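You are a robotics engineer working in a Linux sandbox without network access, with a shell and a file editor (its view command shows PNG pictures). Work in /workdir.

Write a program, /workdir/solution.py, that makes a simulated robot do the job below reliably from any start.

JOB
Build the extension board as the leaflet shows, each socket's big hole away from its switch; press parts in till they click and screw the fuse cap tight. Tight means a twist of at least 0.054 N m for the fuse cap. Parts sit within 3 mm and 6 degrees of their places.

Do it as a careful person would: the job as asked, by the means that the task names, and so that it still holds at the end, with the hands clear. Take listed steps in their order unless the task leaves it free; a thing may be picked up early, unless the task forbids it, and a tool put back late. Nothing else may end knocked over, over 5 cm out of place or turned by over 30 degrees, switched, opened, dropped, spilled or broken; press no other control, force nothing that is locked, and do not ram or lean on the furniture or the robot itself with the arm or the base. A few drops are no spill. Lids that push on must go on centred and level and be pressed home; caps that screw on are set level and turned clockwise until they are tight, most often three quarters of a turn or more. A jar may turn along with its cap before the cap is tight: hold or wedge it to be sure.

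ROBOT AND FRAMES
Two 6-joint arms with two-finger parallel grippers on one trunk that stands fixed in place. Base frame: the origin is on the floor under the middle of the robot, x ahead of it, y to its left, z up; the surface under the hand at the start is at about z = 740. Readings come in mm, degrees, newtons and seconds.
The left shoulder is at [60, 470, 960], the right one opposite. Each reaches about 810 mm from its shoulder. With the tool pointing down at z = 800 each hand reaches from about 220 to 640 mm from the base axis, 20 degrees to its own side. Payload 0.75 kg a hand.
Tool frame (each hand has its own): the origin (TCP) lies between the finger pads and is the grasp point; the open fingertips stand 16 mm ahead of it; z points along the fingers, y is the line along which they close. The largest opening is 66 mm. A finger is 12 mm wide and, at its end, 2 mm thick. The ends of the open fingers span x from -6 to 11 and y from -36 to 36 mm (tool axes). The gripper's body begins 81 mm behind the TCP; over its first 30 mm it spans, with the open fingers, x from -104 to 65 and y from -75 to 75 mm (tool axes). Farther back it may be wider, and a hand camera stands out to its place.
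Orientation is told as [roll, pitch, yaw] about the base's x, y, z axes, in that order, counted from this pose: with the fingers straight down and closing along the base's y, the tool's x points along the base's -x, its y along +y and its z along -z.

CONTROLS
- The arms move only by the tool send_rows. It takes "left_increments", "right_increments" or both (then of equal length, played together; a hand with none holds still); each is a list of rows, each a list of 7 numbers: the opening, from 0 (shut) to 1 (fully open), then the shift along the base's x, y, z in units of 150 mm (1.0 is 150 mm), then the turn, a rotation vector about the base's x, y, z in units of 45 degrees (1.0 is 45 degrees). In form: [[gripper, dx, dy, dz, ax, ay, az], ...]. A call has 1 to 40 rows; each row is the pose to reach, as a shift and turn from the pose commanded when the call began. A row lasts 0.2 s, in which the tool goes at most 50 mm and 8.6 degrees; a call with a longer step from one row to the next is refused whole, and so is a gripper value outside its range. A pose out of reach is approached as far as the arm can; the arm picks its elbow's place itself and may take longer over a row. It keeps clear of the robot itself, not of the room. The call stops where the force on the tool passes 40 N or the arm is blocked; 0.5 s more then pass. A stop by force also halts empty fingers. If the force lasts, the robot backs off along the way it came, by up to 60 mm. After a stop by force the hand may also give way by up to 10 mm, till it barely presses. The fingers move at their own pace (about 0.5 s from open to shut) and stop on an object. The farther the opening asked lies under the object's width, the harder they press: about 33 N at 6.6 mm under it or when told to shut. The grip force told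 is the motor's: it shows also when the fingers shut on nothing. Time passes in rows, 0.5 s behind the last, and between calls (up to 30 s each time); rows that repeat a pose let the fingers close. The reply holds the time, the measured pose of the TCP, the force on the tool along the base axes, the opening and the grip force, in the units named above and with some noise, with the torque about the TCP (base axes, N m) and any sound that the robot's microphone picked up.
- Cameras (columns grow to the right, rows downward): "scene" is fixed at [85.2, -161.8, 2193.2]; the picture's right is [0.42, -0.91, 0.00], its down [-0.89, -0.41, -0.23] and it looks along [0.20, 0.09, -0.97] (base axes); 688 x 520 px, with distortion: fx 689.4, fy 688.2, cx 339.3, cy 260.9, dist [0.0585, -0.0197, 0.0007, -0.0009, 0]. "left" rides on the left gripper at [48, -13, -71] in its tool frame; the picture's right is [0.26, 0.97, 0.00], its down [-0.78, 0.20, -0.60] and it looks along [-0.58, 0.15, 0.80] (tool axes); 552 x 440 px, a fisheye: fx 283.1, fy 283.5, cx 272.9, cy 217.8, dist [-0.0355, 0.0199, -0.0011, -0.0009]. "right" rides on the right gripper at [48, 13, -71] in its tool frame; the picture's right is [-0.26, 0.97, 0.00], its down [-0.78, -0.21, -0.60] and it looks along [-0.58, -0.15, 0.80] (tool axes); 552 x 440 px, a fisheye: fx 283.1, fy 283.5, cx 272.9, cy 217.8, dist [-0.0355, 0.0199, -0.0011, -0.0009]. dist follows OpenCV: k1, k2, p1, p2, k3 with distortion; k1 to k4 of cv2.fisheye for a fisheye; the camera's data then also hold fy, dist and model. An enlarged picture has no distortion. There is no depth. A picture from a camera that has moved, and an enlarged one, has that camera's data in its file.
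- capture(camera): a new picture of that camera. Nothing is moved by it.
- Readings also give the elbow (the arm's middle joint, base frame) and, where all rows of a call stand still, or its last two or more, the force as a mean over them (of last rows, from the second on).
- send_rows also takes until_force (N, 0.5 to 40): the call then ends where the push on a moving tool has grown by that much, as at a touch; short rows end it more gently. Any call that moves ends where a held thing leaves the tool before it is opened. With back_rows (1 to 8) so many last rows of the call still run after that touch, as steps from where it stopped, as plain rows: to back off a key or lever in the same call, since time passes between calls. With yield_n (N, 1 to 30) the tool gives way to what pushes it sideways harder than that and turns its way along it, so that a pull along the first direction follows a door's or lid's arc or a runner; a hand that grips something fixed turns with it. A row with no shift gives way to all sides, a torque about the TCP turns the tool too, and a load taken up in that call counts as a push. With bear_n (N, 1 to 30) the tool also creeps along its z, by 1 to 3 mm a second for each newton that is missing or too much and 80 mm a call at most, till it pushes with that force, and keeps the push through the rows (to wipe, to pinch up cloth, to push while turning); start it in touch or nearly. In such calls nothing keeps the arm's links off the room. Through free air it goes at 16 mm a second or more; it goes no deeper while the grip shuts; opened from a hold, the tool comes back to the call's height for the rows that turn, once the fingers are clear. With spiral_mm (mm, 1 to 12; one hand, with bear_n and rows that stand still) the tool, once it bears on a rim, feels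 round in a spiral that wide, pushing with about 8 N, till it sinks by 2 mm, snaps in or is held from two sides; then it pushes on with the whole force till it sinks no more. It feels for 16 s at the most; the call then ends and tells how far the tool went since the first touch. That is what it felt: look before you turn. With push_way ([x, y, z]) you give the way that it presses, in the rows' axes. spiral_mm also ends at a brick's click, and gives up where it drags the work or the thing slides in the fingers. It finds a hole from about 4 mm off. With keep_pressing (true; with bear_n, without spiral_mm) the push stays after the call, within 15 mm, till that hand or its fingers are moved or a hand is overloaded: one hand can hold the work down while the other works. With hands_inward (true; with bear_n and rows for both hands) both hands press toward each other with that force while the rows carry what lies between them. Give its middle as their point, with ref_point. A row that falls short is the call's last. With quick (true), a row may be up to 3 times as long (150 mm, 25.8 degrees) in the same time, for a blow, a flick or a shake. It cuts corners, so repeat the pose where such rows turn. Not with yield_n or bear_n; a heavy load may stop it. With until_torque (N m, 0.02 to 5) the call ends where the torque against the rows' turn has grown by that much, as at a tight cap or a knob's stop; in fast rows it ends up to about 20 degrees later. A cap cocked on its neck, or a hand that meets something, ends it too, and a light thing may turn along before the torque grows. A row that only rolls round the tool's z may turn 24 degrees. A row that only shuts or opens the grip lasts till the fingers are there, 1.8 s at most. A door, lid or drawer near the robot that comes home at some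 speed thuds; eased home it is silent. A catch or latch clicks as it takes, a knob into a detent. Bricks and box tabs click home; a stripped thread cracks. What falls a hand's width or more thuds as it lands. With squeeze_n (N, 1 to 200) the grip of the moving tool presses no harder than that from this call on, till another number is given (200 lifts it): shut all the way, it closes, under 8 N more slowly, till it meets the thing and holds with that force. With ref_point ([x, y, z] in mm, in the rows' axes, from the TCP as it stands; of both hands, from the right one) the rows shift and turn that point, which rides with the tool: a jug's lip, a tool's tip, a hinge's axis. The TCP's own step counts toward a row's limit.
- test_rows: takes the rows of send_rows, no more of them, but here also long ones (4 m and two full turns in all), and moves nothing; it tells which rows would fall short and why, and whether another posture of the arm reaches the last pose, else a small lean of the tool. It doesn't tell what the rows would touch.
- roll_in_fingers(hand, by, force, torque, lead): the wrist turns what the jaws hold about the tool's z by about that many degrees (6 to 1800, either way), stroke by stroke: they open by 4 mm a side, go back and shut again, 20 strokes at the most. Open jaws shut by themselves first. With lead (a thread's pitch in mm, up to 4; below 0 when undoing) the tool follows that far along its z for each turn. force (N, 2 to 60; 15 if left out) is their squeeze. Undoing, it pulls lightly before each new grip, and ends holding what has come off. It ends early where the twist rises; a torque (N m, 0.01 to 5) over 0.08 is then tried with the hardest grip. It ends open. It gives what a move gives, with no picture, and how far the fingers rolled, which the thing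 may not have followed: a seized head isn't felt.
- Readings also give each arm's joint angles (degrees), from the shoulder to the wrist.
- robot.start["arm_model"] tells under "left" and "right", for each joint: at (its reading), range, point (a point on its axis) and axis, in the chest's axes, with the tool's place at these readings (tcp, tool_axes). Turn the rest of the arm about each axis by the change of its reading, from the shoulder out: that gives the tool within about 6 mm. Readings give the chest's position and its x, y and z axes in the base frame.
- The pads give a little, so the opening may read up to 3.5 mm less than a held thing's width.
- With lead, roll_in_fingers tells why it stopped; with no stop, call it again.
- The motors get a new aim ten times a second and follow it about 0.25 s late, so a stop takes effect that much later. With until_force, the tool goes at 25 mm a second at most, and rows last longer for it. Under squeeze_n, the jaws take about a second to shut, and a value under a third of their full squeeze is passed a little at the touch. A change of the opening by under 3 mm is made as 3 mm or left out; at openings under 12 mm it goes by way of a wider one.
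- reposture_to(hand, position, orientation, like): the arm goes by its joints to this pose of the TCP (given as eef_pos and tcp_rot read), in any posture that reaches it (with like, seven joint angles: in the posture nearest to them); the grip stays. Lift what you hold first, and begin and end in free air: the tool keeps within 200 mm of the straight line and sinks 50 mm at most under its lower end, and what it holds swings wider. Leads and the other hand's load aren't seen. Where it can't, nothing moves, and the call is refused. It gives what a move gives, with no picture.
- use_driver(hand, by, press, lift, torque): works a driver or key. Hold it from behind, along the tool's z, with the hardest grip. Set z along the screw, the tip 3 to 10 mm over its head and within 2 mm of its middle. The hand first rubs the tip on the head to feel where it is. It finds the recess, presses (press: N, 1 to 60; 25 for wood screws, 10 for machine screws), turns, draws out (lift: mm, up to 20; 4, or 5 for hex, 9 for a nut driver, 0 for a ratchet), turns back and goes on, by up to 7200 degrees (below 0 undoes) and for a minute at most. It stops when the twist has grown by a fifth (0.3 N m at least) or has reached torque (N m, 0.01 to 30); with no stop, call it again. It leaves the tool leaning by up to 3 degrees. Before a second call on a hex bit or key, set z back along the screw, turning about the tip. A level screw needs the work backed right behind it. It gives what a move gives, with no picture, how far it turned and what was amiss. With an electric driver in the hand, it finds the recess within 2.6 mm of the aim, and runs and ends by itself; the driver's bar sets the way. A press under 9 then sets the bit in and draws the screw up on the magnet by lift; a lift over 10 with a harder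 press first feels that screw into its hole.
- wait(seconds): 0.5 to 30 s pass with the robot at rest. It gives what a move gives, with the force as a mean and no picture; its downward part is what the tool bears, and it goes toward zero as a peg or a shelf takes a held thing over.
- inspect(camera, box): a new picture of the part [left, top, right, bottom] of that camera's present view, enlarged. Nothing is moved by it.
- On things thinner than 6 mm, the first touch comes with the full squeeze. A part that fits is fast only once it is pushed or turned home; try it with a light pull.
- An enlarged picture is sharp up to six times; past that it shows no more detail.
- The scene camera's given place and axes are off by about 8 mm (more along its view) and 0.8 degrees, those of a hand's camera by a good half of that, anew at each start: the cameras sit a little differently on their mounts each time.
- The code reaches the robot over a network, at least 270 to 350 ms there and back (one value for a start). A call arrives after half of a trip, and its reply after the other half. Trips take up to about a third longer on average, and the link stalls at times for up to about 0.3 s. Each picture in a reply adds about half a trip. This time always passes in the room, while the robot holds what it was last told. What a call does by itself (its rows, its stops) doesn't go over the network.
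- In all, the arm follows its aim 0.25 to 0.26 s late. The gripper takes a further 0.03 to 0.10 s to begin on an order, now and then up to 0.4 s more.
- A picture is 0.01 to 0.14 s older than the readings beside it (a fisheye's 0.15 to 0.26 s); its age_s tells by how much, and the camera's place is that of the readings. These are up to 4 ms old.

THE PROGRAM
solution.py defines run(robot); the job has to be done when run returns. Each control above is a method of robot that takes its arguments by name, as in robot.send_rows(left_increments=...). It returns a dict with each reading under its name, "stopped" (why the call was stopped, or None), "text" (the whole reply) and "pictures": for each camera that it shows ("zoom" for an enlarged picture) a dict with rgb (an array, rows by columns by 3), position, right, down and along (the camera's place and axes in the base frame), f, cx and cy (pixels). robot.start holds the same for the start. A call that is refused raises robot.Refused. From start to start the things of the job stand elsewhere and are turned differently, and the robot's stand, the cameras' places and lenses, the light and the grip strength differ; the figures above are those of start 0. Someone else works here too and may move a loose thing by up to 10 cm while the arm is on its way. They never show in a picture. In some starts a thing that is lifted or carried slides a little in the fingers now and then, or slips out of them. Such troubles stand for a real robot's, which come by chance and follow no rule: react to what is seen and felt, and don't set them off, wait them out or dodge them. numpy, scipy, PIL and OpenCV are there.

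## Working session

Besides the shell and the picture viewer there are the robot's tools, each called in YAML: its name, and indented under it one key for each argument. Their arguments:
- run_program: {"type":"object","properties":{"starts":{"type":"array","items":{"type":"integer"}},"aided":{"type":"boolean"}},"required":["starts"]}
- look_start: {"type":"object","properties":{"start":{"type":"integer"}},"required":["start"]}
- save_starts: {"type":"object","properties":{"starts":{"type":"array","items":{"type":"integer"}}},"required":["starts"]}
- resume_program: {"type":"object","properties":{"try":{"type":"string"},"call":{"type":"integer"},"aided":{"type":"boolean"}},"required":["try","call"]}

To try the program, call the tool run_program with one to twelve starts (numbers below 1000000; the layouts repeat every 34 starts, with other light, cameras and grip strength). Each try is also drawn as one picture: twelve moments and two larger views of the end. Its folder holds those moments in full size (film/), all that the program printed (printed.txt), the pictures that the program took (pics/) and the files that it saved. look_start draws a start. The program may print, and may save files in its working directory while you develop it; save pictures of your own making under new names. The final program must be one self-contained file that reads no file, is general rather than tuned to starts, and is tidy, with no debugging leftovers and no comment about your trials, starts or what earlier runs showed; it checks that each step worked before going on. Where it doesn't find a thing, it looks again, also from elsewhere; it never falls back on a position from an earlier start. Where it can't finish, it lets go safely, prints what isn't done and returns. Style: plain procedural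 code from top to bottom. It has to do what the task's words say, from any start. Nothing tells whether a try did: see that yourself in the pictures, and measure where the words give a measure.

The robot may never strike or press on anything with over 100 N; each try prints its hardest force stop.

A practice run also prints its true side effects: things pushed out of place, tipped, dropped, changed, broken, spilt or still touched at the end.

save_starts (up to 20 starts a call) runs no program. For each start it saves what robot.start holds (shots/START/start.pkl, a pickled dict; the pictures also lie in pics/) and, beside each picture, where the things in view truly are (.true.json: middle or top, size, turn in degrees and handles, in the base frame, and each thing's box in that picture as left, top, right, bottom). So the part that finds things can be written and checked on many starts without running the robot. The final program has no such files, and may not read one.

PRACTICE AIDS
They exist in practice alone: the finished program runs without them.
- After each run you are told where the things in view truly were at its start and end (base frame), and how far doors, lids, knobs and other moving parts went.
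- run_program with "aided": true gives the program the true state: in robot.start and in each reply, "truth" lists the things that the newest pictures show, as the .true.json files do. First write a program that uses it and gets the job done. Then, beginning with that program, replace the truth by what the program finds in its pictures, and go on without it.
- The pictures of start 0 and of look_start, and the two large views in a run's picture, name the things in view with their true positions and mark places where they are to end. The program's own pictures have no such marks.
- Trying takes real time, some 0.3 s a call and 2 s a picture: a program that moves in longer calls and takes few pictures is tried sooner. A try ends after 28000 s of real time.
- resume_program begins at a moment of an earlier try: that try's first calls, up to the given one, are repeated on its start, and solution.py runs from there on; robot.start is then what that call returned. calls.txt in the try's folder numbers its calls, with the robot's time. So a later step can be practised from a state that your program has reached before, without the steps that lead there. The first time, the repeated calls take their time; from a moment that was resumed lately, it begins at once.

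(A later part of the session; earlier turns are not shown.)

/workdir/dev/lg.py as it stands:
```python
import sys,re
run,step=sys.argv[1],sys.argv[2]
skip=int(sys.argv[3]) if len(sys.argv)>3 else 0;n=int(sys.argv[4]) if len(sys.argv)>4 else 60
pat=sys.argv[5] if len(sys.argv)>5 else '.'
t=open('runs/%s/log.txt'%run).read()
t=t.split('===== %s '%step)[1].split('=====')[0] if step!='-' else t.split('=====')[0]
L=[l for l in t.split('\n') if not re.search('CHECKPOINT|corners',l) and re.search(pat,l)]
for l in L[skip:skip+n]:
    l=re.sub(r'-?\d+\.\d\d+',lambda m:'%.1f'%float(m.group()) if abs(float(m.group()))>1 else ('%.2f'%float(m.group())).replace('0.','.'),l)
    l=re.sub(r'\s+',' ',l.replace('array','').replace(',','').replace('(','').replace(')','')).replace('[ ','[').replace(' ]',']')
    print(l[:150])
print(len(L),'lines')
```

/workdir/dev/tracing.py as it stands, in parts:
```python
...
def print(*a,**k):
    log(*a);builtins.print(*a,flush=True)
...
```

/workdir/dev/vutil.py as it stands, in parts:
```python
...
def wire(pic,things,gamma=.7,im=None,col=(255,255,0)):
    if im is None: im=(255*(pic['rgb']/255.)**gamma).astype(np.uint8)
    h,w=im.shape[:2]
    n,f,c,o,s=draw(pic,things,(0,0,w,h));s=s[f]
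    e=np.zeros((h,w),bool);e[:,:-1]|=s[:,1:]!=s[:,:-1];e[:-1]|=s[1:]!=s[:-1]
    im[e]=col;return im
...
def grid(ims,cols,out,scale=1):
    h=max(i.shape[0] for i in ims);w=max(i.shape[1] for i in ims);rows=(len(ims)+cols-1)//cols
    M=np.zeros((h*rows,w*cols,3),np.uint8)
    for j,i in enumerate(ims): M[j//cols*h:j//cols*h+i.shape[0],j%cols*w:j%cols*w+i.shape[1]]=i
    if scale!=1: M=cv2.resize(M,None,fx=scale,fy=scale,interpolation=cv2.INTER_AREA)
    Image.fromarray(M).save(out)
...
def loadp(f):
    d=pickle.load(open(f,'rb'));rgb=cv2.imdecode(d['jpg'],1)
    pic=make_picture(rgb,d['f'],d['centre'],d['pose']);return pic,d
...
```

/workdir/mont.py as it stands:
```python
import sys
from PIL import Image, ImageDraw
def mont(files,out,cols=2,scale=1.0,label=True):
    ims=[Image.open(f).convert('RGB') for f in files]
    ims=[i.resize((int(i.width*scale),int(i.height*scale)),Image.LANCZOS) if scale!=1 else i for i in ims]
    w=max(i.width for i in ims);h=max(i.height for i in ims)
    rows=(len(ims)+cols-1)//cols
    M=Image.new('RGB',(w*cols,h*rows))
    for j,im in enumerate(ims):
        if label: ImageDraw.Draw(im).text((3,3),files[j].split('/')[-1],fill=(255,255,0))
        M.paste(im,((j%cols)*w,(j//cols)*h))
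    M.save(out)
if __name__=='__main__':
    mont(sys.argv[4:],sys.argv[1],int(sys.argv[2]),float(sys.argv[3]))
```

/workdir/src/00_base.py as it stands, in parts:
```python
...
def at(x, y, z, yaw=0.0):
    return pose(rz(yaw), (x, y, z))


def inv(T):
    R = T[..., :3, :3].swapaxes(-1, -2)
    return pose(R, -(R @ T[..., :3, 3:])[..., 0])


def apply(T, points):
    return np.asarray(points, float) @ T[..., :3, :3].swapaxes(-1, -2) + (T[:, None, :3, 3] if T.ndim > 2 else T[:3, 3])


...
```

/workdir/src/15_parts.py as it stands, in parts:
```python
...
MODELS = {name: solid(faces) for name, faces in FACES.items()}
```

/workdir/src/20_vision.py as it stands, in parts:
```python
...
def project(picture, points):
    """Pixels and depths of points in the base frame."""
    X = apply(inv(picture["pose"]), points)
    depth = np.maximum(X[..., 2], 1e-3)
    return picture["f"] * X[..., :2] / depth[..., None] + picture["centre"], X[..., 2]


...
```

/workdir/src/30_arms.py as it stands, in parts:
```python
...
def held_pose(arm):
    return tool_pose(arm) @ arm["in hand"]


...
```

```bash
cd /workdir && grep -n "corners" runs/051_start7/log.txt | tail -8 | cut -c1-200; python3 dev/lg.py 051_start20 16 0 50 'above|dipped|stage|in\?|plan'; python3 dev/lg.py 051_start3 16 0 50 'above|dipped|stage|in\?|plan'
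```

```text
687:[1028] corners [ 3.27 44.83] [16. -9.] [27. 26.] [57. 64.] 
698:[1048] corners [ 5.28 44.73] [12. -9.] [25. 24.] [55. 59.] 
708:[1068] corners [51.04 44.11] [-9. -9.] [23. 22.] [54. 56.] 
727:[1122] corners [ 1.36 45.35] [18. -9.] [26. 25.] [55. 62.] 
739:[1143] corners [ 3.45 45.25] [18. -9.] [26. 25.] [54. 62.] 
752:[1166] corners [ 5.43 45.03] [17. -9.] [25. 24.] [54. 61.] 
763:[1186] corners [ 7.41 44.55] [12. -9.] [25. 23.] [55. 59.] 
783:[1239] corners [ 1.49 45.36] [18. -9.] [25. 24.] [54. 61.] 
[932] plan cover right True 0.6 56.8 66 [486.7 -259.9 740.] [447.2 59.2 790.2] tilts [15 15] 
[953] above [1 1] [-2.3 -3.9 -4.4 -7.0 9.4 0.] 
[955] dipped [-3.8 -3.3 5.4 -7.3 9.1 -.08] [-3. -2.1 1.5] 
[956] stage [1.5 -2.3 4.8 -7.2 9.0 -.82] [-7.5 -10.6 0.6] 
[957] stage [.97 .35 6.9 -7.1 .73 -.05] [1.2 1.1 -0.8] 
[958] stage [1.6 .53 7.6 -6.9 .71 -0.2] [1.9 -1.5 0.1] 
[959] stage [1.6 .35 4.7 -4. .71 -.74] [10.8 10.7 -1.1] 
[960] stage [2.1 .53 .81 -.42 .82 -.86] [9.8 9.2 0.2] 
[961] stage [2.8 .01 .53 -.03 .95 -.41] [7.4 10.8 -1.7] 
[966] in? 15.2 [-2.7 .75 13.8 .15 .59 -.57] 
[976] above [1 1] [-3.8 -3.6 -3.5 -7.2 8.9 -.08] 
[978] dipped [-4.7 -4.0 5.6 -7.1 8.8 -.16] [2.2 1.8 0.8] 
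[979] stage [1.5 -2. 5.2 -7.1 9.0 -.13] [-7.6 -9.1 -0.2] 
[980] stage [.56 .01 5.8 -7.0 .56 .09] [-4.5 -5.5 0.2] 
[981] stage [.58 .05 8.6 -6.9 .35 .02] [5.2 4.3 5.4] 
[982] stage [1.5 .32 5.4 -3.7 .25 -.16] [10.7 11.6 -3.7] 
[983] stage [1.4 .08 2.5 -.22 .38 -.27] [9.1 9.8 -1.] 
[984] stage [.81 .15 2.4 .07 .48 -0.3] [3.4 5.5 -3.4] 
[989] in? 9.6 [.22 .38 9.4 .15 -.04 -.24] 
19 lines
[1010] plan cover right False 4.2 56.8 66 [569.4 -122. 740.] [361.0 49.2 740.] tilts [10 10] 
[1031] plan cover left True 0.0 56.8 66 [361.0 49.2 740.] [491.5 167.9 789.6] tilts [0 0] 
[1050] above [1 1] [-2.8 -2.7 -3.3 -7.0 8.7 -.04] 
[1052] dipped [-2.6 -2.5 4.1 -7.1 8.8 -.01] [-0.6 0.4 0.9] 
[1053] stage [1.5 -2.9 3.2 -6.7 8.8 -.25] [4.6 -5.6 -3.3] 
[1054] stage [1.4 -2.0 1.8 -6.5 .27 -0.3] [7.9 -7.6 -1.] 
[1055] stage [1.3 2.3 1.9 -6.6 .08 -0.4] [10.9 -7.6 -2.] 
[1056] stage [1.2 3.5 .51 -3.1 -0.4 -.64] [10.6 -7.5 -3.2] 
[1057] stage [1.5 4.1 -.11 .23 -0.4 -.57] [9.1 -6. -1.6] 
[1062] in? 12.2 [-0.8 -1.3 11.2 .44 -.31 -.57] 
[1072] above [-1 1] [-3.5 -4.2 -4.0 -6.5 -9.2 -.06] 
[1075] dipped [-3.4 -4.3 3.6 -6.4 -9.2 .16] [0.3 -0.1 3.7] 
[1076] stage [.33 -2.8 6.0 -6.9 -9.1 .23] [-6.4 4.9 1.6] 
[1077] stage [-.83 -4.2 5.5 -7. -.77 .84] [-8.5 6.6 3.8] 
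[1078] stage [-1.2 1.1 5.1 -6.8 -.63 1.6] [9.6 -3.5 -0.9] 
[1079] stage [-.88 1.6 3.6 -3.1 -.75 1.2] [8.8 -3.5 -0.3] 
[1080] stage [2.8 1.5 .18 .45 -0.9 .73] [5.5 -1.7 3.2] 
[1081] stage [3.8 -1.6 -.38 .66 -.81 .03] [-5.9 3.7 2.] 
[1086] in? 15.1 [4.6 3.6 13.4 .48 .64 .17] 
[1095] above [1 1] [-2.5 -2.9 -2.5 -6.9 9.1 -.04] 
[1097] dipped [-2.6 -2.0 5.0 -7.1 9.2 -.11] [-1.3 1.3 1.5] 
[1098] stage [1.6 -3.5 2.8 -6.6 9.0 -.25] [4.7 -5.5 -3.7] 
[1099] stage [1.7 -2.2 3.1 -6.6 .24 -.29] [9.2 -6.9 -2.7] 
[1100] stage [1.5 2.5 1.9 -6.6 -.04 -0.5] [10.4 -7.7 -2.4] 
[1101] stage [1.6 3.3 1.5 -3.2 -.23 -.53] [10.9 -6.9 -3.1] 
[1102] stage [1.6 3.5 .43 .18 -.34 -.27] [9.3 -6.1 -1.7] 
[1103] stage [1.6 2.4 5.2 -0.5 .29 -.08] [-8.7 5.7 3.5] 
[1108] in? 9.6 [-.48 -.98 8.0 -.62 .53 -.07] 
28 lines
```

```bash
cd /workdir && grep -H "slipped out" runs/0[45]*/printed.txt | cut -c1-120; echo; grep -H "left the tool" runs/*/log.txt | cut -c1-220 | tail -20; ls runs | tail -30 | tr '\n' ' '
```

```text
runs/047_start0/printed.txt:    raise Setback(f"the {thing['kind']} has slipped out of the fingers")
runs/047_start0/printed.txt:<run_path>.Setback: the cap has slipped out of the fingers
runs/051_start16/printed.txt:Setback: the socket has slipped out of the fingers.
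runs/051_start7/printed.txt:Setback: the cover has slipped out of the fingers.

runs/048_start9/log.txt:[211] ROBOT send_rows stopped in row 5 (right hand): the held thing left the tool; the commanded pose is now the measured one
runs/048_start9/log.txt:Setback: the right arm was stopped: stopped in row 5 (right hand): the held thing left the tool; the commanded pose is now the measured one.
runs/051_start16/log.txt:[466] ROBOT send_rows stopped in row 6 (left hand): the held thing left the tool; the commanded pose is now the measured one
runs/051_start7/log.txt:[1260] ROBOT send_rows stopped in row 8 (right hand): the held thing left the tool; the commanded pose is now the measured one
039_start0 040_start0 041_start0 042_start0 043_start0 044_start0 045_start0 046_start0 047_start0 048_start0 048_start1 048_start4 048_start9 049_start10 049_start12 049_start15 049_start16 049_start18 049_start19 049_start20 049_start21 049_start22 049_start3 049_start5 049_start7 050_start17 051_start16 051_start20 051_start3 051_start7 
```

```bash
cd /workdir && python3 dev/lg.py 051_start3 17 0 70 'plan|above|dipped|in\?|Setb|ROBOT|in hand|seat'
```

```text
[1121] plan fuse left True 1.3 6 16 [634.2 174.4 744.] [458.6 280.0 789.2] tilts [15 15] 
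[1130] in hand fuse [.43 0.8 .77] [-.47 -1.3 .17 -.42 -.17 0.1] #279
[1132] in hand fuse [.88 .98 .89] [-.49 -1.2 -0.2 0.2 -.45 .06] #280
[1134] in hand fuse [.97 0.9 .86] [-.49 -1.2 -0.2 0.2 -.45 .06] #282
[1135] above [1. 0.] [-1.9 0. -3.4 .29 24.1 0.2] 
[1138] dipped [-2.2 -0. .82 .39 24.2 .21] [-1.9 1.1 10.9] 
[1143] in hand fuse [.78 .91 .84] [-.27 -1.1 -.13 .02 -.59 -.15] #284
[1143] in? 19.9 [-2.1 2.4 19.8 .62 .51 .49] 
[1146] in hand fuse [1.1 .97 0.9] [-.27 -1.1 -.13 .02 -.59 -.15] #286
[1148] in hand fuse [.92 .92 .86] [-.28 -1.3 -.06 .11 .08 -.21] #288
[1149] above [.71 .71] [-1.6 -1.2 -3.9 -16.7 17.2 .27] 
[1152] dipped [-1.6 -1. .35 -16.8 17.4 .19] [-0.7 -0.2 9.9] 
[1157] in hand fuse [.95 .85 .83] [-.28 -1.3 -.06 .11 .08 -.21] #290
[1157] in? 19.8 [-1.8 3.8 19.8 0.5 .38 .62] 
[1160] in hand fuse [1.0 .98 0.9] [-.28 -1.3 -.06 .11 .08 -.21] #292
[1162] in hand fuse [.85 .87 .79] [-.28 -1.1 -.27 .33 -.51 .04] #294
[1163] above [0. 1.] [-.23 -1.8 -3.7 -23.9 .19 .05] 
[1166] dipped [-.24 -1.5 -.26 -23.9 .24 .27] [0. -0.1 11.] 
[1171] in hand fuse [.92 .86 0.8] [-.28 -1.1 -.27 .33 -.51 .04] #296
[1171] in? 20.3 [-2.3 5.0 20.2 .49 .89 .52] 
[1174] in hand fuse [.95 .95 .84] [-0.5 -1.2 -.09 .38 -.45 -.13] #298
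[1176] in hand fuse [.69 .94 0.9] [-.13 -1.1 -.15 .36 -.29 -.11] #300
[1178] above [1. 0.] [-.45 0. -3.5 -.04 24.0 .01] 
[1181] dipped [-.89 0. .28 .05 24.2 .12] [-4.1 1.4 12.] 
[1186] in hand fuse [.88 .86 0.8] [-.13 -1.1 -.15 .36 -.29 -.11] #302
[1186] in? 20.0 [-1.1 4.2 19.9 .44 .67 .53] 
Setback: the fuse doesn't go in.
[1198] in hand fuse [.83 .93 .89] [-.48 -1.2 -.03 .34 -.43 .01] #304
[1200] in hand fuse [.84 .96 .91] [-.23 -.99 -.21 .25 -.41 -.25] #306
[1201] above [1. 0.] [-1.1 -0. -3.5 .16 24.1 0.2] 
[1204] dipped [-1.5 -0. .96 .19 24.2 .11] [-2.3 0.8 11.1] 
[1209] in hand fuse [.96 0.9 .84] [-.23 -.99 -.21 .25 -.41 -.25] #308
[1209] in? 20.0 [-1.4 1.8 19.9 .69 .74 .47] 
[1212] in hand fuse [.91 .97 .92] [-.55 -1.2 -.15 .37 -.54 .01] #310
[1214] in hand fuse [.95 0.9 .85] [-.55 -1.2 -.15 .37 -.54 .01] #312
[1215] above [.71 .71] [-.36 -1.6 -3.6 -17.1 17.1 .05] 
[1218] dipped [-1.2 -.98 .17 -17.1 17.5 .11] [-0.7 0.4 10.8] 
[1223] in hand fuse [.92 .87 .83] [-.55 -1.2 -.15 .37 -.54 .01] #314
[1223] in? 19.8 [-1.6 2.1 19.8 .31 .13 .69] 
[1226] in hand fuse [1.0 .97 .89] [-.55 -1.2 -.15 .37 -.54 .01] #316
[1228] in hand fuse [.91 .89 .87] [-.55 -1.2 -.15 .37 -.54 .01] #318
[1229] above [0. 1.] [-.26 -1.6 -4.0 -23.8 .33 .32] 
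[1231] dipped [-.35 -1.1 -.24 -23.8 0.4 .45] [4.4 -2.1 11.] 
[1236] in hand fuse [.86 0.9 .86] [-.36 -1.1 .14 0.3 -.24 -.16] #320
[1236] in? 19.7 [-2.6 5.5 19.6 .71 0.9 .82] 
[1239] in hand fuse [.94 .97 .89] [-.47 -1.2 -.19 .57 -.44 -.08] #322
[1241] in hand fuse [1. .94 .86] [-.47 -1.2 -.19 .57 -.44 -.08] #324
[1242] above [1. 0.] [-.93 -0. -4.2 -.05 24.0 .14] 
[1245] dipped [-1.4 -0. 1.2 -.02 24.1 .04] [0.4 1.2 8.1] 
[1250] in hand fuse [.92 .87 .83] [-.47 -1.2 -.19 .57 -.44 -.08] #326
[1250] in? 19.8 [-.85 1.3 19.8 .49 .38 .61] 
Setback: the fuse doesn't go in.
[1262] in hand fuse [1. .95 .89] [-.47 -1.2 -.19 .57 -.44 -.08] #328
[1264] in hand fuse [1.0 .94 .88] [-.47 -1.2 -.19 .57 -.44 -.08] #330
[1266] above [1. 0.] [-1.1 -0. -2.9 -.04 23.9 0.1] 
[1269] dipped [-.77 0. .46 -.01 24.1 .01] [-0.6 1.3 11.] 
[1274] in hand fuse [.98 .91 .82] [-.47 -1.2 -.19 .57 -.44 -.08] #332
[1274] in? 19.7 [-1.2 2.7 19.7 .58 .25 .36] 
[1277] in hand fuse [1.0 .95 .91] [-.47 -1.2 -.19 .57 -.44 -.08] #334
[1279] in hand fuse [.94 .91 .86] [-.47 -1.2 -.19 .57 -.44 -.08] #336
[1280] above [.71 .71] [-.49 -1.1 -3.5 -16.7 17.0 .36] 
[1283] dipped [-.75 -1.2 .01 -16.8 17.3 0.4] [-0.4 0.2 10.4] 
[1288] in hand fuse [.94 .88 0.8] [-.47 -1.2 -.19 .57 -.44 -.08] #338
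[1288] in? 19.8 [-.54 4.1 19.8 .44 .45 .61] 
[1291] in hand fuse [1.0 .98 .93] [-.47 -1.2 -.19 .57 -.44 -.08] #340
[1293] in hand fuse [.92 .85 .77] [-.47 -1.2 -.19 .57 -.44 -.08] #342
[1294] above [0. 1.] [.15 -1.9 -3.3 -23.9 .18 -.08] 
[1297] dipped [.07 -1.5 -.02 -23.9 .35 .09] [0. 0.7 10.] 
[1302] in hand fuse [.95 .88 .81] [-.47 -1.2 -.19 .57 -.44 -.08] #344
[1302] in? 20.0 [-1.7 4.4 20.0 .36 .69 .37] 
159 lines
```

```bash
cd /workdir && python3 dev/lg.py 051_start3 17 0 200 'dipped|in\?|Setb|ROBOT|seat' | tail -24; python3 dev/lg.py 051_start3 17 0 22 '.' | tail -14; python3 - <<'E'
import subprocess
subprocess.run("python3 mont.py v/m.png 3 1 runs/051_start3/o282.jpg runs/051_start3/o283.jpg runs/051_start3/o284.jpg runs/051_start3/o285.jpg runs/051_start3/o294.jpg runs/051_start3/o296.jpg",shell=True)
from PIL import Image
print(Image.open('v/m.png').size)
E
```

```text
[1382] in? 19.6 [-1.4 2.9 19.6 .33 .26 .07] 
Setback: the fuse doesn't go in.
[1401] dipped [-1.5 0. .88 .21 24.4 .23] [-1.4 1.3 10.2] 
[1406] in? 19.6 [-1.3 4.2 19.6 .71 .56 .28] 
[1415] dipped [-.64 -1.3 .58 -17.0 17.1 .07] [-0.4 -0.7 10.4] 
[1420] in? 19.4 [-.71 2.0 19.4 .31 .39 .84] 
[1429] dipped [.16 -1.5 .08 -23.9 .36 0.4] [5.1 -2.2 12.5] 
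[1434] in? 19.8 [-1.9 6.4 19.7 .61 .91 .26] 
[1444] dipped [-2.1 0. .82 .05 24.3 .05] [-0.4 0.2 11.8] 
[1449] in? 19.6 [-1.6 3.7 19.6 .66 .33 -.04] 
Setback: the fuse doesn't go in.
[1468] dipped [-.89 0. .96 .04 24.2 .14] [-2.4 1.5 8.9] 
[1473] in? 19.7 [-.83 3.9 19.7 .63 .85 .24] 
[1482] dipped [-.44 -.74 .34 -16.7 17.4 .07] [-0.2 0.2 9.3] 
[1487] in? 19.6 [3.0 7.4 19.6 .71 -0.1 .04] 
[1496] dipped [1.3 -1.4 -.03 -23.8 .19 -.03] [2.8 -2.4 12.4] 
[1501] in? 19.9 [-1.3 6.4 19.9 .59 .87 0.1] 
[1511] dipped [-2.1 0. 1.0 0.2 24.4 -.02] [-0.1 0.8 12.2] 
[1516] in? 19.7 [-1.4 4.2 19.7 .72 .59 .39] 
Setback: the fuse doesn't go in.
[1535] dipped [-1.9 -0. 1.4 -.19 24.0 -.13] [-2.1 0.3 7.1] 
[1541] in? 7.2 [-.03 .52 7.2 -.06 -.48 -.04] 
[1544] seat fuse [.81 .67] [[.01 -.24 1.1 .24 -.85 .03] [-4.9 -.94 18.8 1.2 -11.3 11.4]] #431
57 lines
[1134] board .89 [-.01 .05 .07 -.09 .14 -.05] #283
[1135] above [1. 0.] [-1.9 0. -3.4 .29 24.1 0.2] 
[1138] dipped [-2.2 -0. .82 .39 24.2 .21] [-1.9 1.1 10.9] 
[1139] stage [-2.4 -0. .89 .24 24.4 0.5] [1.1 1.4 4.7] 
[1140] stage [-2.1 -0. 0.4 .48 12.8 .31] [-5.6 3.6 8.6] 
[1141] stage [-2.0 -0. .11 .51 .83 .29] [-5.8 4.2 10.5] 
[1143] in hand fuse [.78 .91 .84] [-.27 -1.1 -.13 .02 -.59 -.15] #284
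[1143] board .88 [.24 -.08 .34 0.1 -.05 .02] #285
[1143] in? 19.9 [-2.1 2.4 19.8 .62 .51 .49] 
[1146] in hand fuse [1.1 .97 0.9] [-.27 -1.1 -.13 .02 -.59 -.15] #286
[1146] board 0.9 [.06 .06 -.26 -.01 .08 .02] #287
[1148] in hand fuse [.92 .92 .86] [-.28 -1.3 -.06 .11 .08 -.21] #288
[1148] board .87 [.13 -.39 .02 -.05 -.03 -.09] #289
317 lines
(1656, 1104)
```

View /workdir/v/m.png

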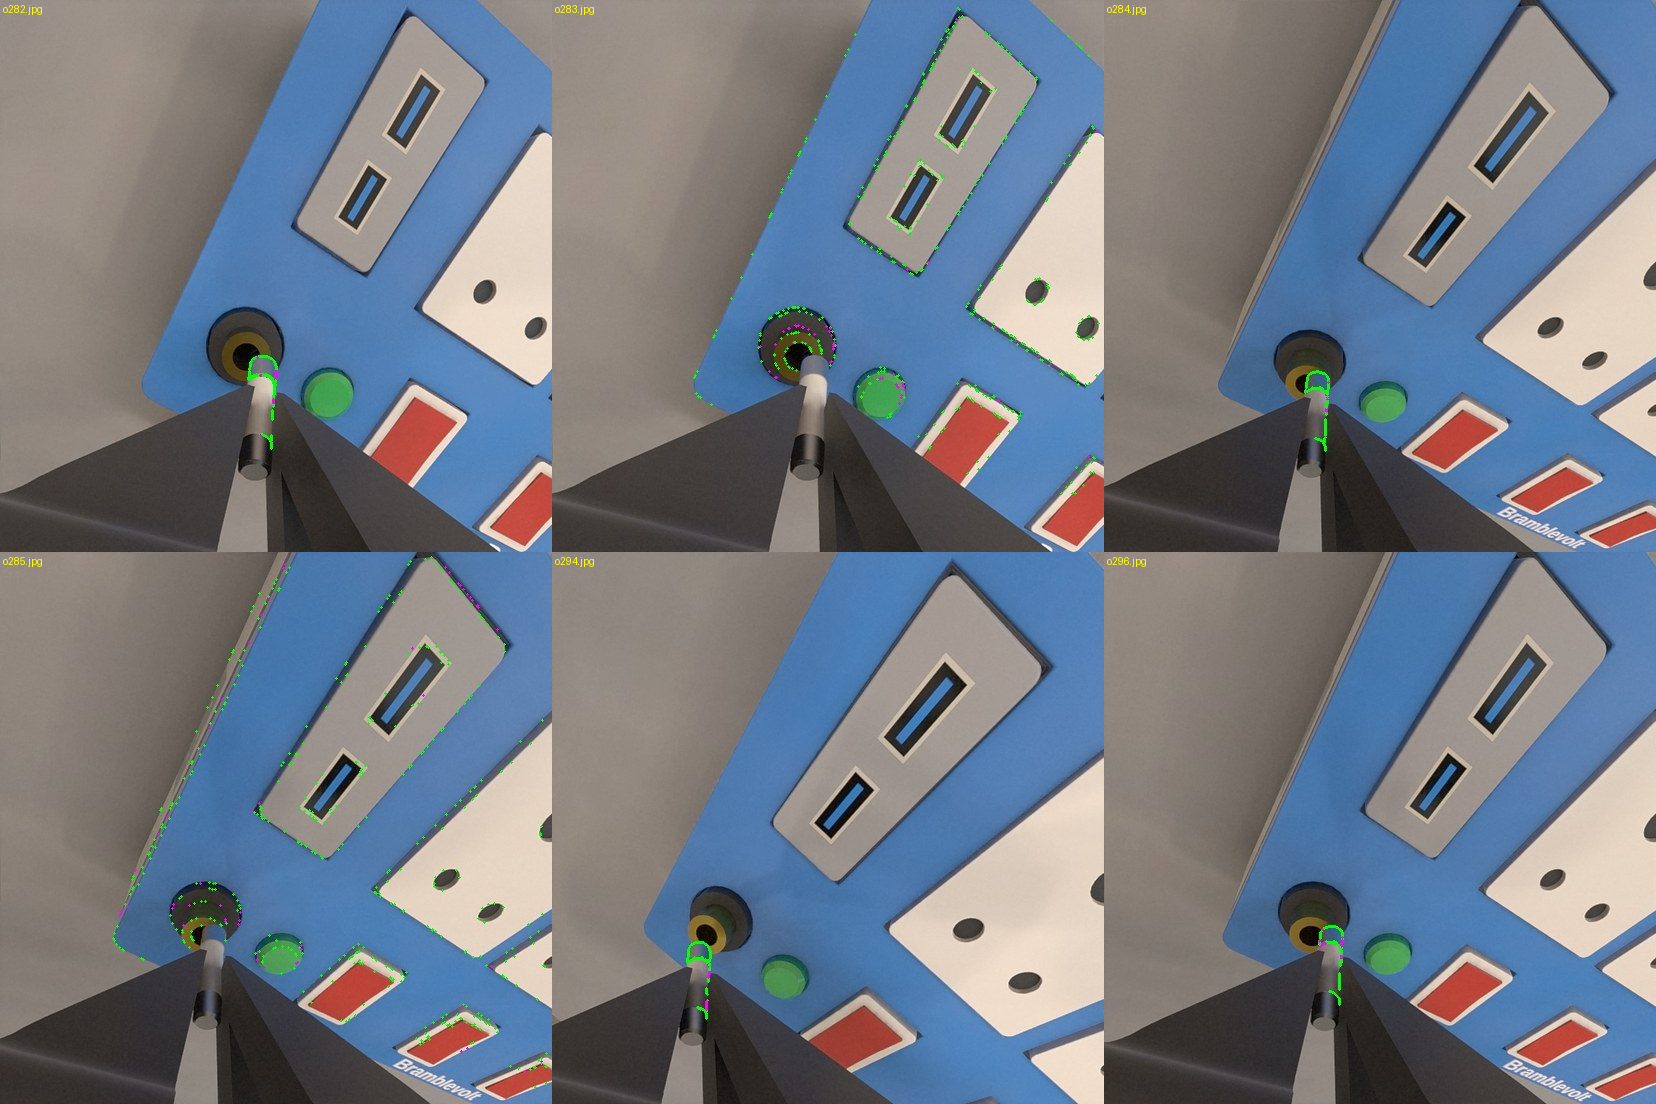

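```bash
cd /workdir && python3 dev/lg.py 051_start3 17 0 200 '.' | sed -n 22,48p;  python3 dev/lg.py 051_start3 17 0 400 '.' | tail -18
```

```text
[1148] board .87 [.13 -.39 .02 -.05 -.03 -.09] #289
[1149] above [.71 .71] [-1.6 -1.2 -3.9 -16.7 17.2 .27] 
[1152] dipped [-1.6 -1. .35 -16.8 17.4 .19] [-0.7 -0.2 9.9] 
[1153] stage [-1.7 -0.8 .33 -16.8 17.6 .42] [-1.4 1.8 11.1] 
[1154] stage [-1.7 -.15 .22 -8.0 8.9 .55] [-2.6 2.5 3.7] 
[1155] stage [-1.5 .86 .38 .43 .45 .71] [-7.2 5.2 11.8] 
[1157] in hand fuse [.95 .85 .83] [-.28 -1.3 -.06 .11 .08 -.21] #290
[1157] board .88 [0.1 .31 -.02 .08 -.04 .09] #291
[1157] in? 19.8 [-1.8 3.8 19.8 0.5 .38 .62] 
[1160] in hand fuse [1.0 .98 0.9] [-.28 -1.3 -.06 .11 .08 -.21] #292
[1160] board 0.9 [-.16 -.31 -.14 -.06 .13 -.09] #293
[1162] in hand fuse [.85 .87 .79] [-.28 -1.1 -.27 .33 -.51 .04] #294
[1162] board 0.9 [-.01 -.16 0. .01 -.12 .03] #295
[1163] above [0. 1.] [-.23 -1.8 -3.7 -23.9 .19 .05] 
[1166] dipped [-.24 -1.5 -.26 -23.9 .24 .27] [0. -0.1 11.] 
[1167] stage [-.41 -1.1 -.09 -24.1 .09 .39] [-3.8 1.8 11.1] 
[1168] stage [-1.7 .83 .02 -11.7 .39 .42] [5.6 -1.1 3.9] 
[1169] stage [-2.1 2.1 .06 .46 .91 .41] [4.7 -1.1 3.8] 
[1171] in hand fuse [.92 .86 0.8] [-.28 -1.1 -.27 .33 -.51 .04] #296
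[1171] board .86 [.26 .35 .07 .05 -.09 -.01] #297
[1171] in? 20.3 [-2.3 5.0 20.2 .49 .89 .52] 
[1174] in hand fuse [.95 .95 .84] [-0.5 -1.2 -.09 .38 -.45 -.13] #298
[1174] board 0.9 [.02 -.01 .08 -0. .07 -.03] #299
[1176] in hand fuse [.69 .94 0.9] [-.13 -1.1 -.15 .36 -.29 -.11] #300
[1176] board .87 [-.34 -.03 -.06 -.04 .04 .03] #301
[1178] above [1. 0.] [-.45 0. -3.5 -.04 24.0 .01] 
[1181] dipped [-.89 0. .28 .05 24.2 .12] [-4.1 1.4 12.] 
[1528] in hand fuse [.93 .95 0.9] [-.97 -.97 -.36 .42 -.67 -.09] #424
[1528] board .91 [-.13 -.11 .08 -.02 .13 .01] #425
[1530] in hand fuse [.85 .94 .87] [-.94 -1.3 -.07 .25 -0.5 -.15] #426
[1530] board .88 [-.32 .53 .12 -0. .11 -.02] #427
[1532] above [1. 0.] [-1.6 -0. -3.5 -0.2 23.9 -.14] 
[1535] dipped [-1.9 -0. 1.4 -.19 24.0 -.13] [-2.1 0.3 7.1] 
[1536] stage [-1.7 -0. 1.5 0.1 24.3 -.01] [5. -2.3 5.7] 
[1537] stage [-.01 -0. 5.3 -.02 11.9 .08] [-3.8 3.2 0.6] 
[1538] stage [1.5 -0. 6.7 .05 -.15 -0.2] [-5. 2.5 0.3] 
[1539] stage [.05 -0. 12.3 -.05 -.24 -.02] [-5.1 2.3 4.5] 
[1541] in hand fuse [1.0 .94 .92] [-.94 -1.3 -.07 .25 -0.5 -.15] #428
[1541] board .87 [.47 -.41 -0. .05 -.22 .02] #429
[1541] in? 7.2 [-.03 .52 7.2 -.06 -.48 -.04] 
[1541] TRIES fuse 1 
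[1544] board 0.9 [.35 .03 -.18 -.04 .02 .03] #430
[1544] seat fuse [.81 .67] [[.01 -.24 1.1 .24 -.85 .03] [-4.9 -.94 18.8 1.2 -11.3 11.4]] #431
[1544] 
317 lines
```

```bash
cd /workdir && cat dev/vutil.py; grep -n "def trace" -A22 solution.py
```

```text
import json,sys,pickle,time
from PIL import Image
import os,glob
for f in sorted(glob.glob('/workdir/src/[0-9]*.py')):
    exec(compile(open(f).read(),f,'exec'))
np.set_printoptions(precision=2,suppress=True,linewidth=200)
def mkpic(p):
    rgb=p['rgb']
    return {'rgb':rgb,'f':p['f'],'centre':np.array([p['cx'],p['cy']])-0.5,'smooth':cv2.GaussianBlur(rgb.astype(np.float32),(0,0),1.0),
      'pose':pose(Rotation.from_matrix(np.array([p['right'],p['down'],p['along']]).T).as_matrix(),p['position'])}
def loadpic(f):
    p=json.load(open(f[:-4]+'.json'));p['rgb']=np.array(Image.open(f).convert('RGB'));return mkpic(p)
def overlay(pic,fits,gamma=.7):
    im=(255*(pic['rgb']/255.)**gamma).astype(np.uint8)
    for r in fits:
        if r is None: continue
        px=project(pic,apply(r['pose'],r['edges']['points']))[0]
        for (u,v),m in zip(px,r['matched']):
            cv2.circle(im,(int(round(u)),int(round(v))),1,(0,255,0) if m>.5 else (255,0,255),-1)
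    return im
def wire(pic,things,gamma=.7,im=None,col=(255,255,0)):
    if im is None: im=(255*(pic['rgb']/255.)**gamma).astype(np.uint8)
    h,w=im.shape[:2]
    n,f,c,o,s=draw(pic,things,(0,0,w,h));s=s[f]
    e=np.zeros((h,w),bool);e[:,:-1]|=s[:,1:]!=s[:,:-1];e[:-1]|=s[1:]!=s[:-1]
    im[e]=col;return im
def rectify(pic,T,z,ra,rb,s,grid=10,gamma=.7):
    A,B=np.meshgrid(np.arange(ra[0],ra[1],1/s),np.arange(rb[1],rb[0],-1/s))
    uv=project(pic,apply(T,np.stack([A,B,np.full(A.shape,z)],-1)))[0].astype(np.float32)
    im=cv2.remap(pic['rgb'],uv[...,0],uv[...,1],cv2.INTER_CUBIC)
    im=(255*(im/255.)**gamma).astype(np.uint8)
    if grid:
        ov=im.copy()
        for x in range(int(np.ceil(ra[0]/grid))*grid,ra[1],grid):
            cv2.line(ov,(int((x-ra[0])*s),0),(int((x-ra[0])*s),9999),(0,255,255),1);cv2.putText(im,str(x),(int((x-ra[0])*s),10),0,.3,(255,255,0))
        for y in range(int(np.ceil(rb[0]/grid))*grid,rb[1],grid):
            cv2.line(ov,(0,int((rb[1]-y)*s)),(9999,int((rb[1]-y)*s)),(0,255,255),1);cv2.putText(im,str(y),(0,int((rb[1]-y)*s)),0,.3,(255,255,0))
        im=cv2.addWeighted(im,.75,ov,.25,0)
    return im
def grid(ims,cols,out,scale=1):
    h=max(i.shape[0] for i in ims);w=max(i.shape[1] for i in ims);rows=(len(ims)+cols-1)//cols
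    M=np.zeros((h*rows,w*cols,3),np.uint8)
    for j,i in enumerate(ims): M[j//cols*h:j//cols*h+i.shape[0],j%cols*w:j%cols*w+i.shape[1]]=i
    if scale!=1: M=cv2.resize(M,None,fx=scale,fy=scale,interpolation=cv2.INTER_AREA)
    Image.fromarray(M).save(out)
def trace(*a,**k): print(*a)
def fake_world(n):
    st=pickle.load(open(f'/workdir/shots/{n%34}/start.pkl','rb'))
    w={'arms':{h:new_arm(st,h) for h in HANDS},'moves':0};take_readings(w,st);return w
def load_world(f):
    w=pickle.load(open(f,'rb'));w['table']=np.unpackbits(w['table']).reshape(MAP_SIZE)>0;w['room']=room_heights(w);return w
def loadp(f):
    d=pickle.load(open(f,'rb'));rgb=cv2.imdecode(d['jpg'],1)
    pic=make_picture(rgb,d['f'],d['centre'],d['pose']);return pic,d
def tagged(run,*pats):
    import re
    out=[]
    for l in open(run+'/log.txt'):
        m=re.search(r'#(\d+)\s*$',l)
        if m and any(re.search(p,l) for p in pats): out.append(run+'/p%03d.pkl'%int(m.group(1)))
    return out
2279:def trace(*a,picture=None,fits=()):
2280-    tag=''
2281-    if picture is not None:
2282-        TRACE['n']+=1;tag='#%d'%TRACE['n']
2283-        im=(255*(picture['rgb']/255.)**.7).astype(np.uint8)
2284-        for r in fits:
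2285-            if r is None: continue
2286-            px=project(picture,apply(r['pose'],r['edges']['points']))[0]
2287-            for (u,v),m in zip(px,r['matched']):
2288-                cv2.circle(im,(int(round(u)),int(round(v))),1,(0,255,0) if m>.5 else (255,0,255),-1)
2289-        Image.fromarray(im).save('o%03d.jpg'%TRACE['n'],quality=88)
2290-        pickle.dump({'jpg':cv2.imencode('.jpg',picture['rgb'],[1,96])[1],**{k:v for k,v in picture.items() if k not in('rgb','smooth')},
2291-           'fits':[r and r['pose'] for r in fits],'tag':a[:2],'arms':{h:{k:v for k,v in arm.items() if k!='lens'} for h,arm in TRACE['world']['arms'].items()},
2292-           'things':TRACE['world']['things']},open('p%03d.pkl'%TRACE['n'],'wb'))
2293-    log('[%d]'%TRACE['world']['robot'].calls,*[str(x).replace('np.float64','') for x in a],tag,flush=True)
2294-KNOWN=('time_s','eef_pos','tcp_rot','wrist_force','mean force','moment','opening','gripper_force','joint angles','elbow','chest position','chest axes','stops so far')
2295-class Counted:
2296-    def __init__(s,robot,calls=0): s.r=robot;s.calls=calls;s.start=robot.start;s.Refused=robot.Refused;s.last=robot.start
2297-    def __getattr__(s,name):
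2298-        def f(**k):
2299-            r=getattr(s.r,name)(**k);s.calls+=1;s.last=r
2300-            extra=[l for l in r['text'].split('\n') if l.split(':')[0].replace('left_','').replace('right_','') not in KNOWN and 'joints allow' not in l and name!='inspect']
2301-            if extra: log('[%d] ROBOT'%s.calls,name,' | '.join(extra)[:400])
```

```bash
cd /workdir && cat src/20_vision.py
```

```text
# ---------------------------------------------------------------- drawing and fitting models

def project(picture, points):
    """Pixels and depths of points in the base frame."""
    X = apply(inv(picture["pose"]), points)
    depth = np.maximum(X[..., 2], 1e-3)
    return picture["f"] * X[..., :2] / depth[..., None] + picture["centre"], X[..., 2]


def clip_near(ring):
    """The part of a polygon (camera frame) that lies in front of the camera."""
    ahead = ring[:, 2] > NEAR
    if ahead.all() or not ahead.any():
        return ring[ahead]
    kept = []
    for a, b in zip(ring, np.roll(ring, -1, 0)):
        if a[2] > NEAR:
            kept.append(a)
        if (a[2] > NEAR) != (b[2] > NEAR):
            kept.append(a + (b - a) * (NEAR - a[2]) / (b[2] - a[2]))
    return np.array(kept)


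def draw(picture, things, window):
    """Draws (model, pose) pairs: the inverse depth and the face number of each pixel.

    Also gives the colour, the thing and the surface of each face; face 0 is the background.
    """
    x0, y0, x1, y1 = window
    f, centre = picture["f"], picture["centre"] - (x0, y0)
    size = np.array([x1 - x0, y1 - y0])
    nearness = np.zeros(size[::-1], np.float32)
    faces = np.zeros(size[::-1], np.int32)
    ray_x, ray_y = ((np.arange(size[k], dtype=np.float32) - np.float32(centre[k])) / np.float32(f)
                    for k in (0, 1))
    colours, owners, surfaces = [COLOURS["shaded table"][None]], [[-1]], [[-1]]
    first = 1
    for number, (model, T) in enumerate(things):
        M = inv(picture["pose"]) @ T
        X = apply(M, model["points"])
        normals = model["normals"] @ M[:3, :3].T
        starts = model["starts"]
        offsets = np.sum(normals * X[starts], 1)
        pixels = f * X[:, :2] / np.maximum(X[:, 2:], NEAR) + centre
        low, high = np.minimum.reduceat(pixels, starts), np.maximum.reduceat(pixels, starts)
        cut = np.minimum.reduceat(X[:, 2], starts) <= NEAR
        shown = (offsets < -0.02) & (np.maximum.reduceat(X[:, 2], starts) > NEAR)
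        shown &= cut | ((high > 0).all(1) & (low < size).all(1))
        for k in np.flatnonzero(shown):
            if cut[k]:
                rings = [clip_near(X[ring]) for ring in model["rings"][k]]
                rings = [f * ring[:, :2] / ring[:, 2:] + centre for ring in rings if len(ring)]
                low[k], high[k] = rings[0].min(0), rings[0].max(0)
            else:
                rings = [pixels[ring] for ring in model["rings"][k]]
            left, top = max(int(low[k, 0]), 0), max(int(low[k, 1]), 0)
            right, bottom = min(int(high[k, 0]) + 2, size[0]), min(int(high[k, 1]) + 2, size[1])
            if right <= left or bottom <= top:
                continue
            mask = np.zeros((bottom - top, right - left), np.uint8)
            cv2.fillPoly(mask, [np.rint((ring - (left, top)) * 16).astype(np.int32) for ring in rings],
                         1, shift=4)
            a, b, c = (normals[k] / offsets[k]).astype(np.float32)
            plane = (a * ray_x[left:right] + c) + (b * ray_y[top:bottom, None])
            np.minimum(plane, np.float32(1 / max(X[model["rings"][k][0], 2].min(), NEAR)), out=plane)
            front = mask.view(bool) & (plane > nearness[top:bottom, left:right])
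            np.copyto(nearness[top:bottom, left:right], plane, where=front)
            np.copyto(faces[top:bottom, left:right], first + k, where=front)
        light = 0.47 + 0.53 * np.maximum(model["normals"] @ T[2, :3], -0.3)
        colours.append(model["colours"] * light[:, None])
        owners.append(np.full(len(starts), number))
        surfaces.append(model["surfaces"] + first)
        first += len(starts)
    return nearness, faces, np.vstack(colours), np.concatenate(owners), np.concatenate(surfaces)


def model_edges(picture, model, T, others=(), margin=0, count=500):
    """Points on the edges of a model that the picture should show, given what hides them.

    Gives the points (model frame), the edges' normals in the picture and the colours on the
    side that each normal points away from and toward.
    """
    height, width = picture["rgb"].shape[:2]
    pixels, depth = project(picture, apply(T, model["points"]))
    low, high = np.array([-margin, -margin]), np.array([width + margin, height + margin])
    if depth.min() > NEAR:
        low, high = np.maximum(low, pixels.min(0) - 8), np.minimum(high, pixels.max(0) + 8)
    if (high - low < 12).any() or depth.max() < NEAR:
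        return None
    window = (*low.astype(int), *high.astype(int))
    nearness, faces, colours, owners, surfaces = draw(picture, [(model, T), *others], window)
    surface = surfaces[faces]
    border = np.zeros(surface.shape, bool)
    border[:, :-1] = surface[:, 1:] != surface[:, :-1]
    across = np.zeros(surface.shape, bool)
    across[:-1] = surface[1:] != surface[:-1]
    border |= across
    border[:5], border[-5:], border[:, :5], border[:, -5:] = False, False, False, False
    v, u = np.nonzero(border)
    v2, u2 = v + across[v, u], u + ~across[v, u]
    second = nearness[v2, u2] > nearness[v, u]
    v, v2, u, u2 = (np.where(second, b, a) for a, b in ((v, v2), (v2, v), (u, u2), (u2, u)))
    own = np.flatnonzero(owners[faces[v, u]] == 0)
    rng = np.random.default_rng(0)
    own = rng.permutation(own)[:4 * count]
    if len(own) < 10:
        return None
    v, u, v2, u2 = v[own], u[own], v2[own], u2[own]
    dy, dx = (grid.ravel() for grid in np.mgrid[-4:5, -4:5])
    weights = np.exp(-(dx ** 2 + dy ** 2) / 10.0)
    patch = surface[v[:, None] + dy.clip(-3, 3), u[:, None] + dx.clip(-3, 3)]
    inner, outer = patch == surface[v, u][:, None], patch == surface[v2, u2][:, None]
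    normals = ((outer * 1.0 - inner) * weights) @ np.c_[dx, dy]
    length = np.linalg.norm(normals, axis=1)
    normals /= length[:, None] + 1e-9
    sides = []
    for way in (-2, 2):
        sides.append(faces[np.rint(v + way * normals[:, 1]).astype(int),
                           np.rint(u + way * normals[:, 0]).astype(int)])
    inside, outside = colours[sides[0]], colours[sides[1]]
    contrast = np.linalg.norm(outside - inside, axis=1) / np.linalg.norm(outside + inside + 30, axis=1)
    shiny = np.isin(sides, np.flatnonzero(model["shiny"]) + 1).any(0)
    keep = np.flatnonzero((length > 12) & ((contrast > 0.07) | shiny))
    if len(keep) < 10:
        return None
    direction = (heading(normals[keep]) // 20 % 9).astype(int)
    keep = keep[np.argsort(rng.random(len(keep)) * np.bincount(direction)[direction] ** 0.6)[:count]]
    rays = np.c_[(np.c_[u, v] + window[:2] - picture["centre"]) / picture["f"], np.ones(len(u))]
    points = apply(inv(T) @ picture["pose"], rays[keep] / nearness[v, u][keep, None])
    return {"points": points, "normals": normals[keep], "inside": inside[keep], "outside": outside[keep],
            "faint": contrast[keep] < 0.2, "shiny": shiny[keep]}


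def sample(image, pixels):
    pixels = pixels.astype(np.float32)
    return cv2.remap(image, pixels[..., 0], pixels[..., 1], cv2.INTER_LINEAR,
                     borderMode=cv2.BORDER_REPLICATE)


def edge_strength(before, after, edges):
    """How much a step in colour is like the expected one, from 0 to 1.

    Light can reverse a faint step, and shiny metal can show any colour.
    """
    expected = (edges["outside"] - edges["inside"]) @ OPPONENT
    expected /= np.linalg.norm(expected, axis=1, keepdims=True) + 1e-9
    step = (after - before) @ OPPONENT
    along = np.einsum("nkc,nc->nk", step, expected.astype(np.float32))
    along = np.maximum(along, along * np.float32(-0.6 * edges["faint"][:, None]))
    size = np.linalg.norm(step, axis=2) + 1e-3
    along[edges["shiny"]] = size[edges["shiny"]]
    relative = along * (along / size) ** 2 / ((before + after).mean(2) + 40)
    return relative / (relative + 0.06), along


def find_edges(picture, edges, pixels, reach):
    """The best matching edge along each normal: its offset in pixels and its strength."""
    steps = np.arange(-reach - 2, reach + 3)
    profile = sample(picture["smooth"], pixels[:, None] + edges["normals"][:, None] * steps[:, None])
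    strength, slope = edge_strength(profile[:, :-2], profile[:, 2:], edges)
    peak = (slope[:, 1:-1] >= slope[:, :-2]) & (slope[:, 1:-1] > slope[:, 2:])
    merit = strength[:, 1:-1] * peak * np.exp(-0.7 * (steps[2:-2] / reach) ** 2)
    best = merit.argmax(1)
    rows = np.arange(len(best))
    a, b, c = (slope[rows, best + k] for k in range(3))
    offset = best - reach + 0.5 * (a - c) / np.minimum(a - 2 * b + c, -1e-6)
    height, width = picture["rgb"].shape[:2]
    seen = ((pixels > 3) & (pixels < (width - 4, height - 4))).all(1) & (profile.sum(2).min(1) > 1)
    found = seen & (merit[rows, best] > 0.1)
    return np.where(found, offset, 99.0), np.where(found, strength[rows, best + 1], 0.0), seen


def pixel_motion(picture, T, points):
    """Pixels of model points, and how they move with a twist of the model."""
    arms = points @ T[:3, :3].T
    pixels, depth = project(picture, arms + T[:3, 3])
    axes = picture["pose"][:3, :3].T
    slopes = (pixels - picture["centre"]) / picture["f"]
    by_shift = (axes[:2] - slopes[:, :, None] * axes[2]) * (picture["f"] / depth)[:, None, None]
    return pixels, np.concatenate([by_shift, np.cross(arms[:, None], by_shift) * DEG], 2)


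def refine(picture, model, T, prior, covariance, others=(), reaches=(12, 6, 3)):
    """Moves a model onto its edges in the picture; the prior holds what they leave open.

    A seventh unknown lets the model swell by a tenth of a mm, so that a small part's size says
    little about its distance.
    """
    stiffness = np.linalg.inv(block_diag(covariance, 0.1 ** 2))
    for reach in reaches:
        edges = model_edges(picture, model, T, others)
        if edges is None:
            return None
        for cutoff in np.geomspace(reach + 1, reach / 2 + 0.5, 5):
            pixels, motion = pixel_motion(picture, T, edges["points"])
            offset, strength, seen = find_edges(picture, edges, pixels, reach)
            J = np.einsum("nk,nkj->nj", edges["normals"], motion)
            zoom, outward = np.linalg.norm(J[:, :3], axis=1), pixels - pixels.mean(0)
            J = np.c_[J, np.sum(edges["normals"] * outward, 1) * zoom / np.sqrt(outward.var(0).sum())]
            weight = strength * np.maximum(1 - (offset / cutoff) ** 2, 0) ** 2
            weight *= min(1, 60 / len(weight)) / ((0.2 * reach) ** 2 + (0.1 * zoom) ** 2)
            information = J.T @ (J * weight[:, None]) + stiffness
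            pull = J.T @ (weight * offset) + stiffness[:, :6] @ twist_to(T, prior)
            T = nudged(T, np.linalg.solve(information, pull)[:6])
    return {**judge(picture, edges, T), "covariance": np.linalg.inv(information)[:6, :6]}


def judge(picture, edges, T):
    """Scores a pose by the share of the model's edges that the picture shows right there."""
    pixels, depth = project(picture, apply(T, edges["points"]))
    offset, strength, seen = find_edges(picture, edges, pixels, 3)
    matched = (np.abs(offset) < np.hypot(1.4, 0.18 * picture["f"] / depth)) * np.minimum(strength / 0.35, 1)
    return {"pose": T, "score": matched.sum() / max(seen.sum(), 10), "edges": edges, "matched": matched}


def rough_poses(picture, model, prior, covariance, others=(), count=3):
    """Tries many poses out of the prior's spread and gives the few that match best."""
    edges = model_edges(picture, model, prior, others, margin=40, count=120)
    if edges is None:
        return []
    pixels, motion = pixel_motion(picture, prior, edges["points"])
    J = np.einsum("nk,nkj->nj", edges["normals"], motion)
    root = np.linalg.cholesky(covariance)
    _, sizes, axes = np.linalg.svd(J @ root / np.sqrt(len(J)), full_matrices=False)
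    basis = root @ axes.T
    rng = np.random.default_rng(0)
    blur = float(np.clip(np.prod(np.maximum(sizes[:3], 3)) ** (1 / 3) / 2.5, 2.5, 12))
    tries = rng.normal(size=(2000, 6)) * np.where(sizes > blur, 1.25, 0.5)
    height, width = picture["rgb"].shape[:2]
    for _ in range(3):
        moved = pixels[:, None] + np.einsum("nkj,hj->nhk", motion @ basis, tries)
        side = edges["normals"][:, None] * blur
        strength = edge_strength(sample(picture["smooth"], moved - side),
                                 sample(picture["smooth"], moved + side), edges)[0]
        seen = ((moved > 0) & (moved < (width, height))).all(2)
        merit = np.where(seen, strength, 0.2).mean(0) - 0.003 * (tries ** 2).sum(1)
        ranked = tries[np.argsort(-merit)]
        best = []
        while len(best) < 6 and len(ranked):
            best.append(ranked[0])
            ranked = ranked[np.linalg.norm((ranked - ranked[0]) * sizes, axis=1) > 1.5 * blur]
        jitter = rng.normal(size=(600, 6)) * np.minimum(0.7 * blur / (sizes + 1e-6), 0.7)
        jitter[:len(best)] = 0
        tries = np.resize(best, (600, 6)) + jitter
        blur = max(0.55 * blur, 2.0)
    return [nudged(prior, basis @ z) for z in best[:count]]


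def locate(picture, model, prior, covariance, others=(), good=0.8, reaches=(12, 6, 3)):
    """The pose of a model in a picture, near the prior; None if it is not in view."""
    fits = []
    for T in rough_poses(picture, model, prior, covariance, others):
        fit = refine(picture, model, T, prior, covariance, others, reaches)
        if fit:
            fits.append(fit)
            if fit["score"] > good:
                break
    return max(fits, key=lambda fit: fit["score"], default=None)
```

```bash
cd /workdir && cat > dev/t60.py <<'E'
exec(open('dev/vutil.py').read())
ims=[]
for n in (283,289,295,285,291,297):
    pic,d=loadp('runs/051_start3/p%03d.pkl'%n)
    B=d['fits'][0]
    arm=[a for a in d['arms'].values() if a['held']][0]
    H=held_pose(arm)
    im=wire(pic,[(MODELS['holder'],B@at(-113,-30,24)),(MODELS['fuse'],H),(MODELS['cover'],B@at(0,0,40))])
    c=project(pic,apply(B,(-113,-30,60)))[0].astype(int)
    raw=(255*(pic['rgb']/255.)**.7).astype(np.uint8)
    z=lambda I:cv2.resize(I[c[1]-55:c[1]+55,c[0]-55:c[0]+55],None,fx=3,fy=3,interpolation=cv2.INTER_CUBIC)
    ims+= [z(im)]
    print(n,(inv(B@at(-113,-30,40))@H)[:3,3], 'cam',apply(inv(B@at(-113,-30,60)),pic['pose'][:3,3]))
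grid(ims,3,'v/m.png')
E
python3 dev/t60.py
```

```text
283 [ 2.82  2.28 30.78] cam [-16.47  22.59 115.45]
289 [ 1.57  1.61 28.81] cam [  6.61  41.17 109.6 ]
295 [ 1.36  0.73 28.35] cam [ 6.46 70.25 91.14]
285 [ 1.73  2.6  19.84] cam [-28.42  60.75  86.14]
291 [ 3.18  2.73 19.8 ] cam [-27.21  62.08  85.27]
297 [ 4.27  3.56 20.2 ] cam [-26.25  61.06  86.66]
```

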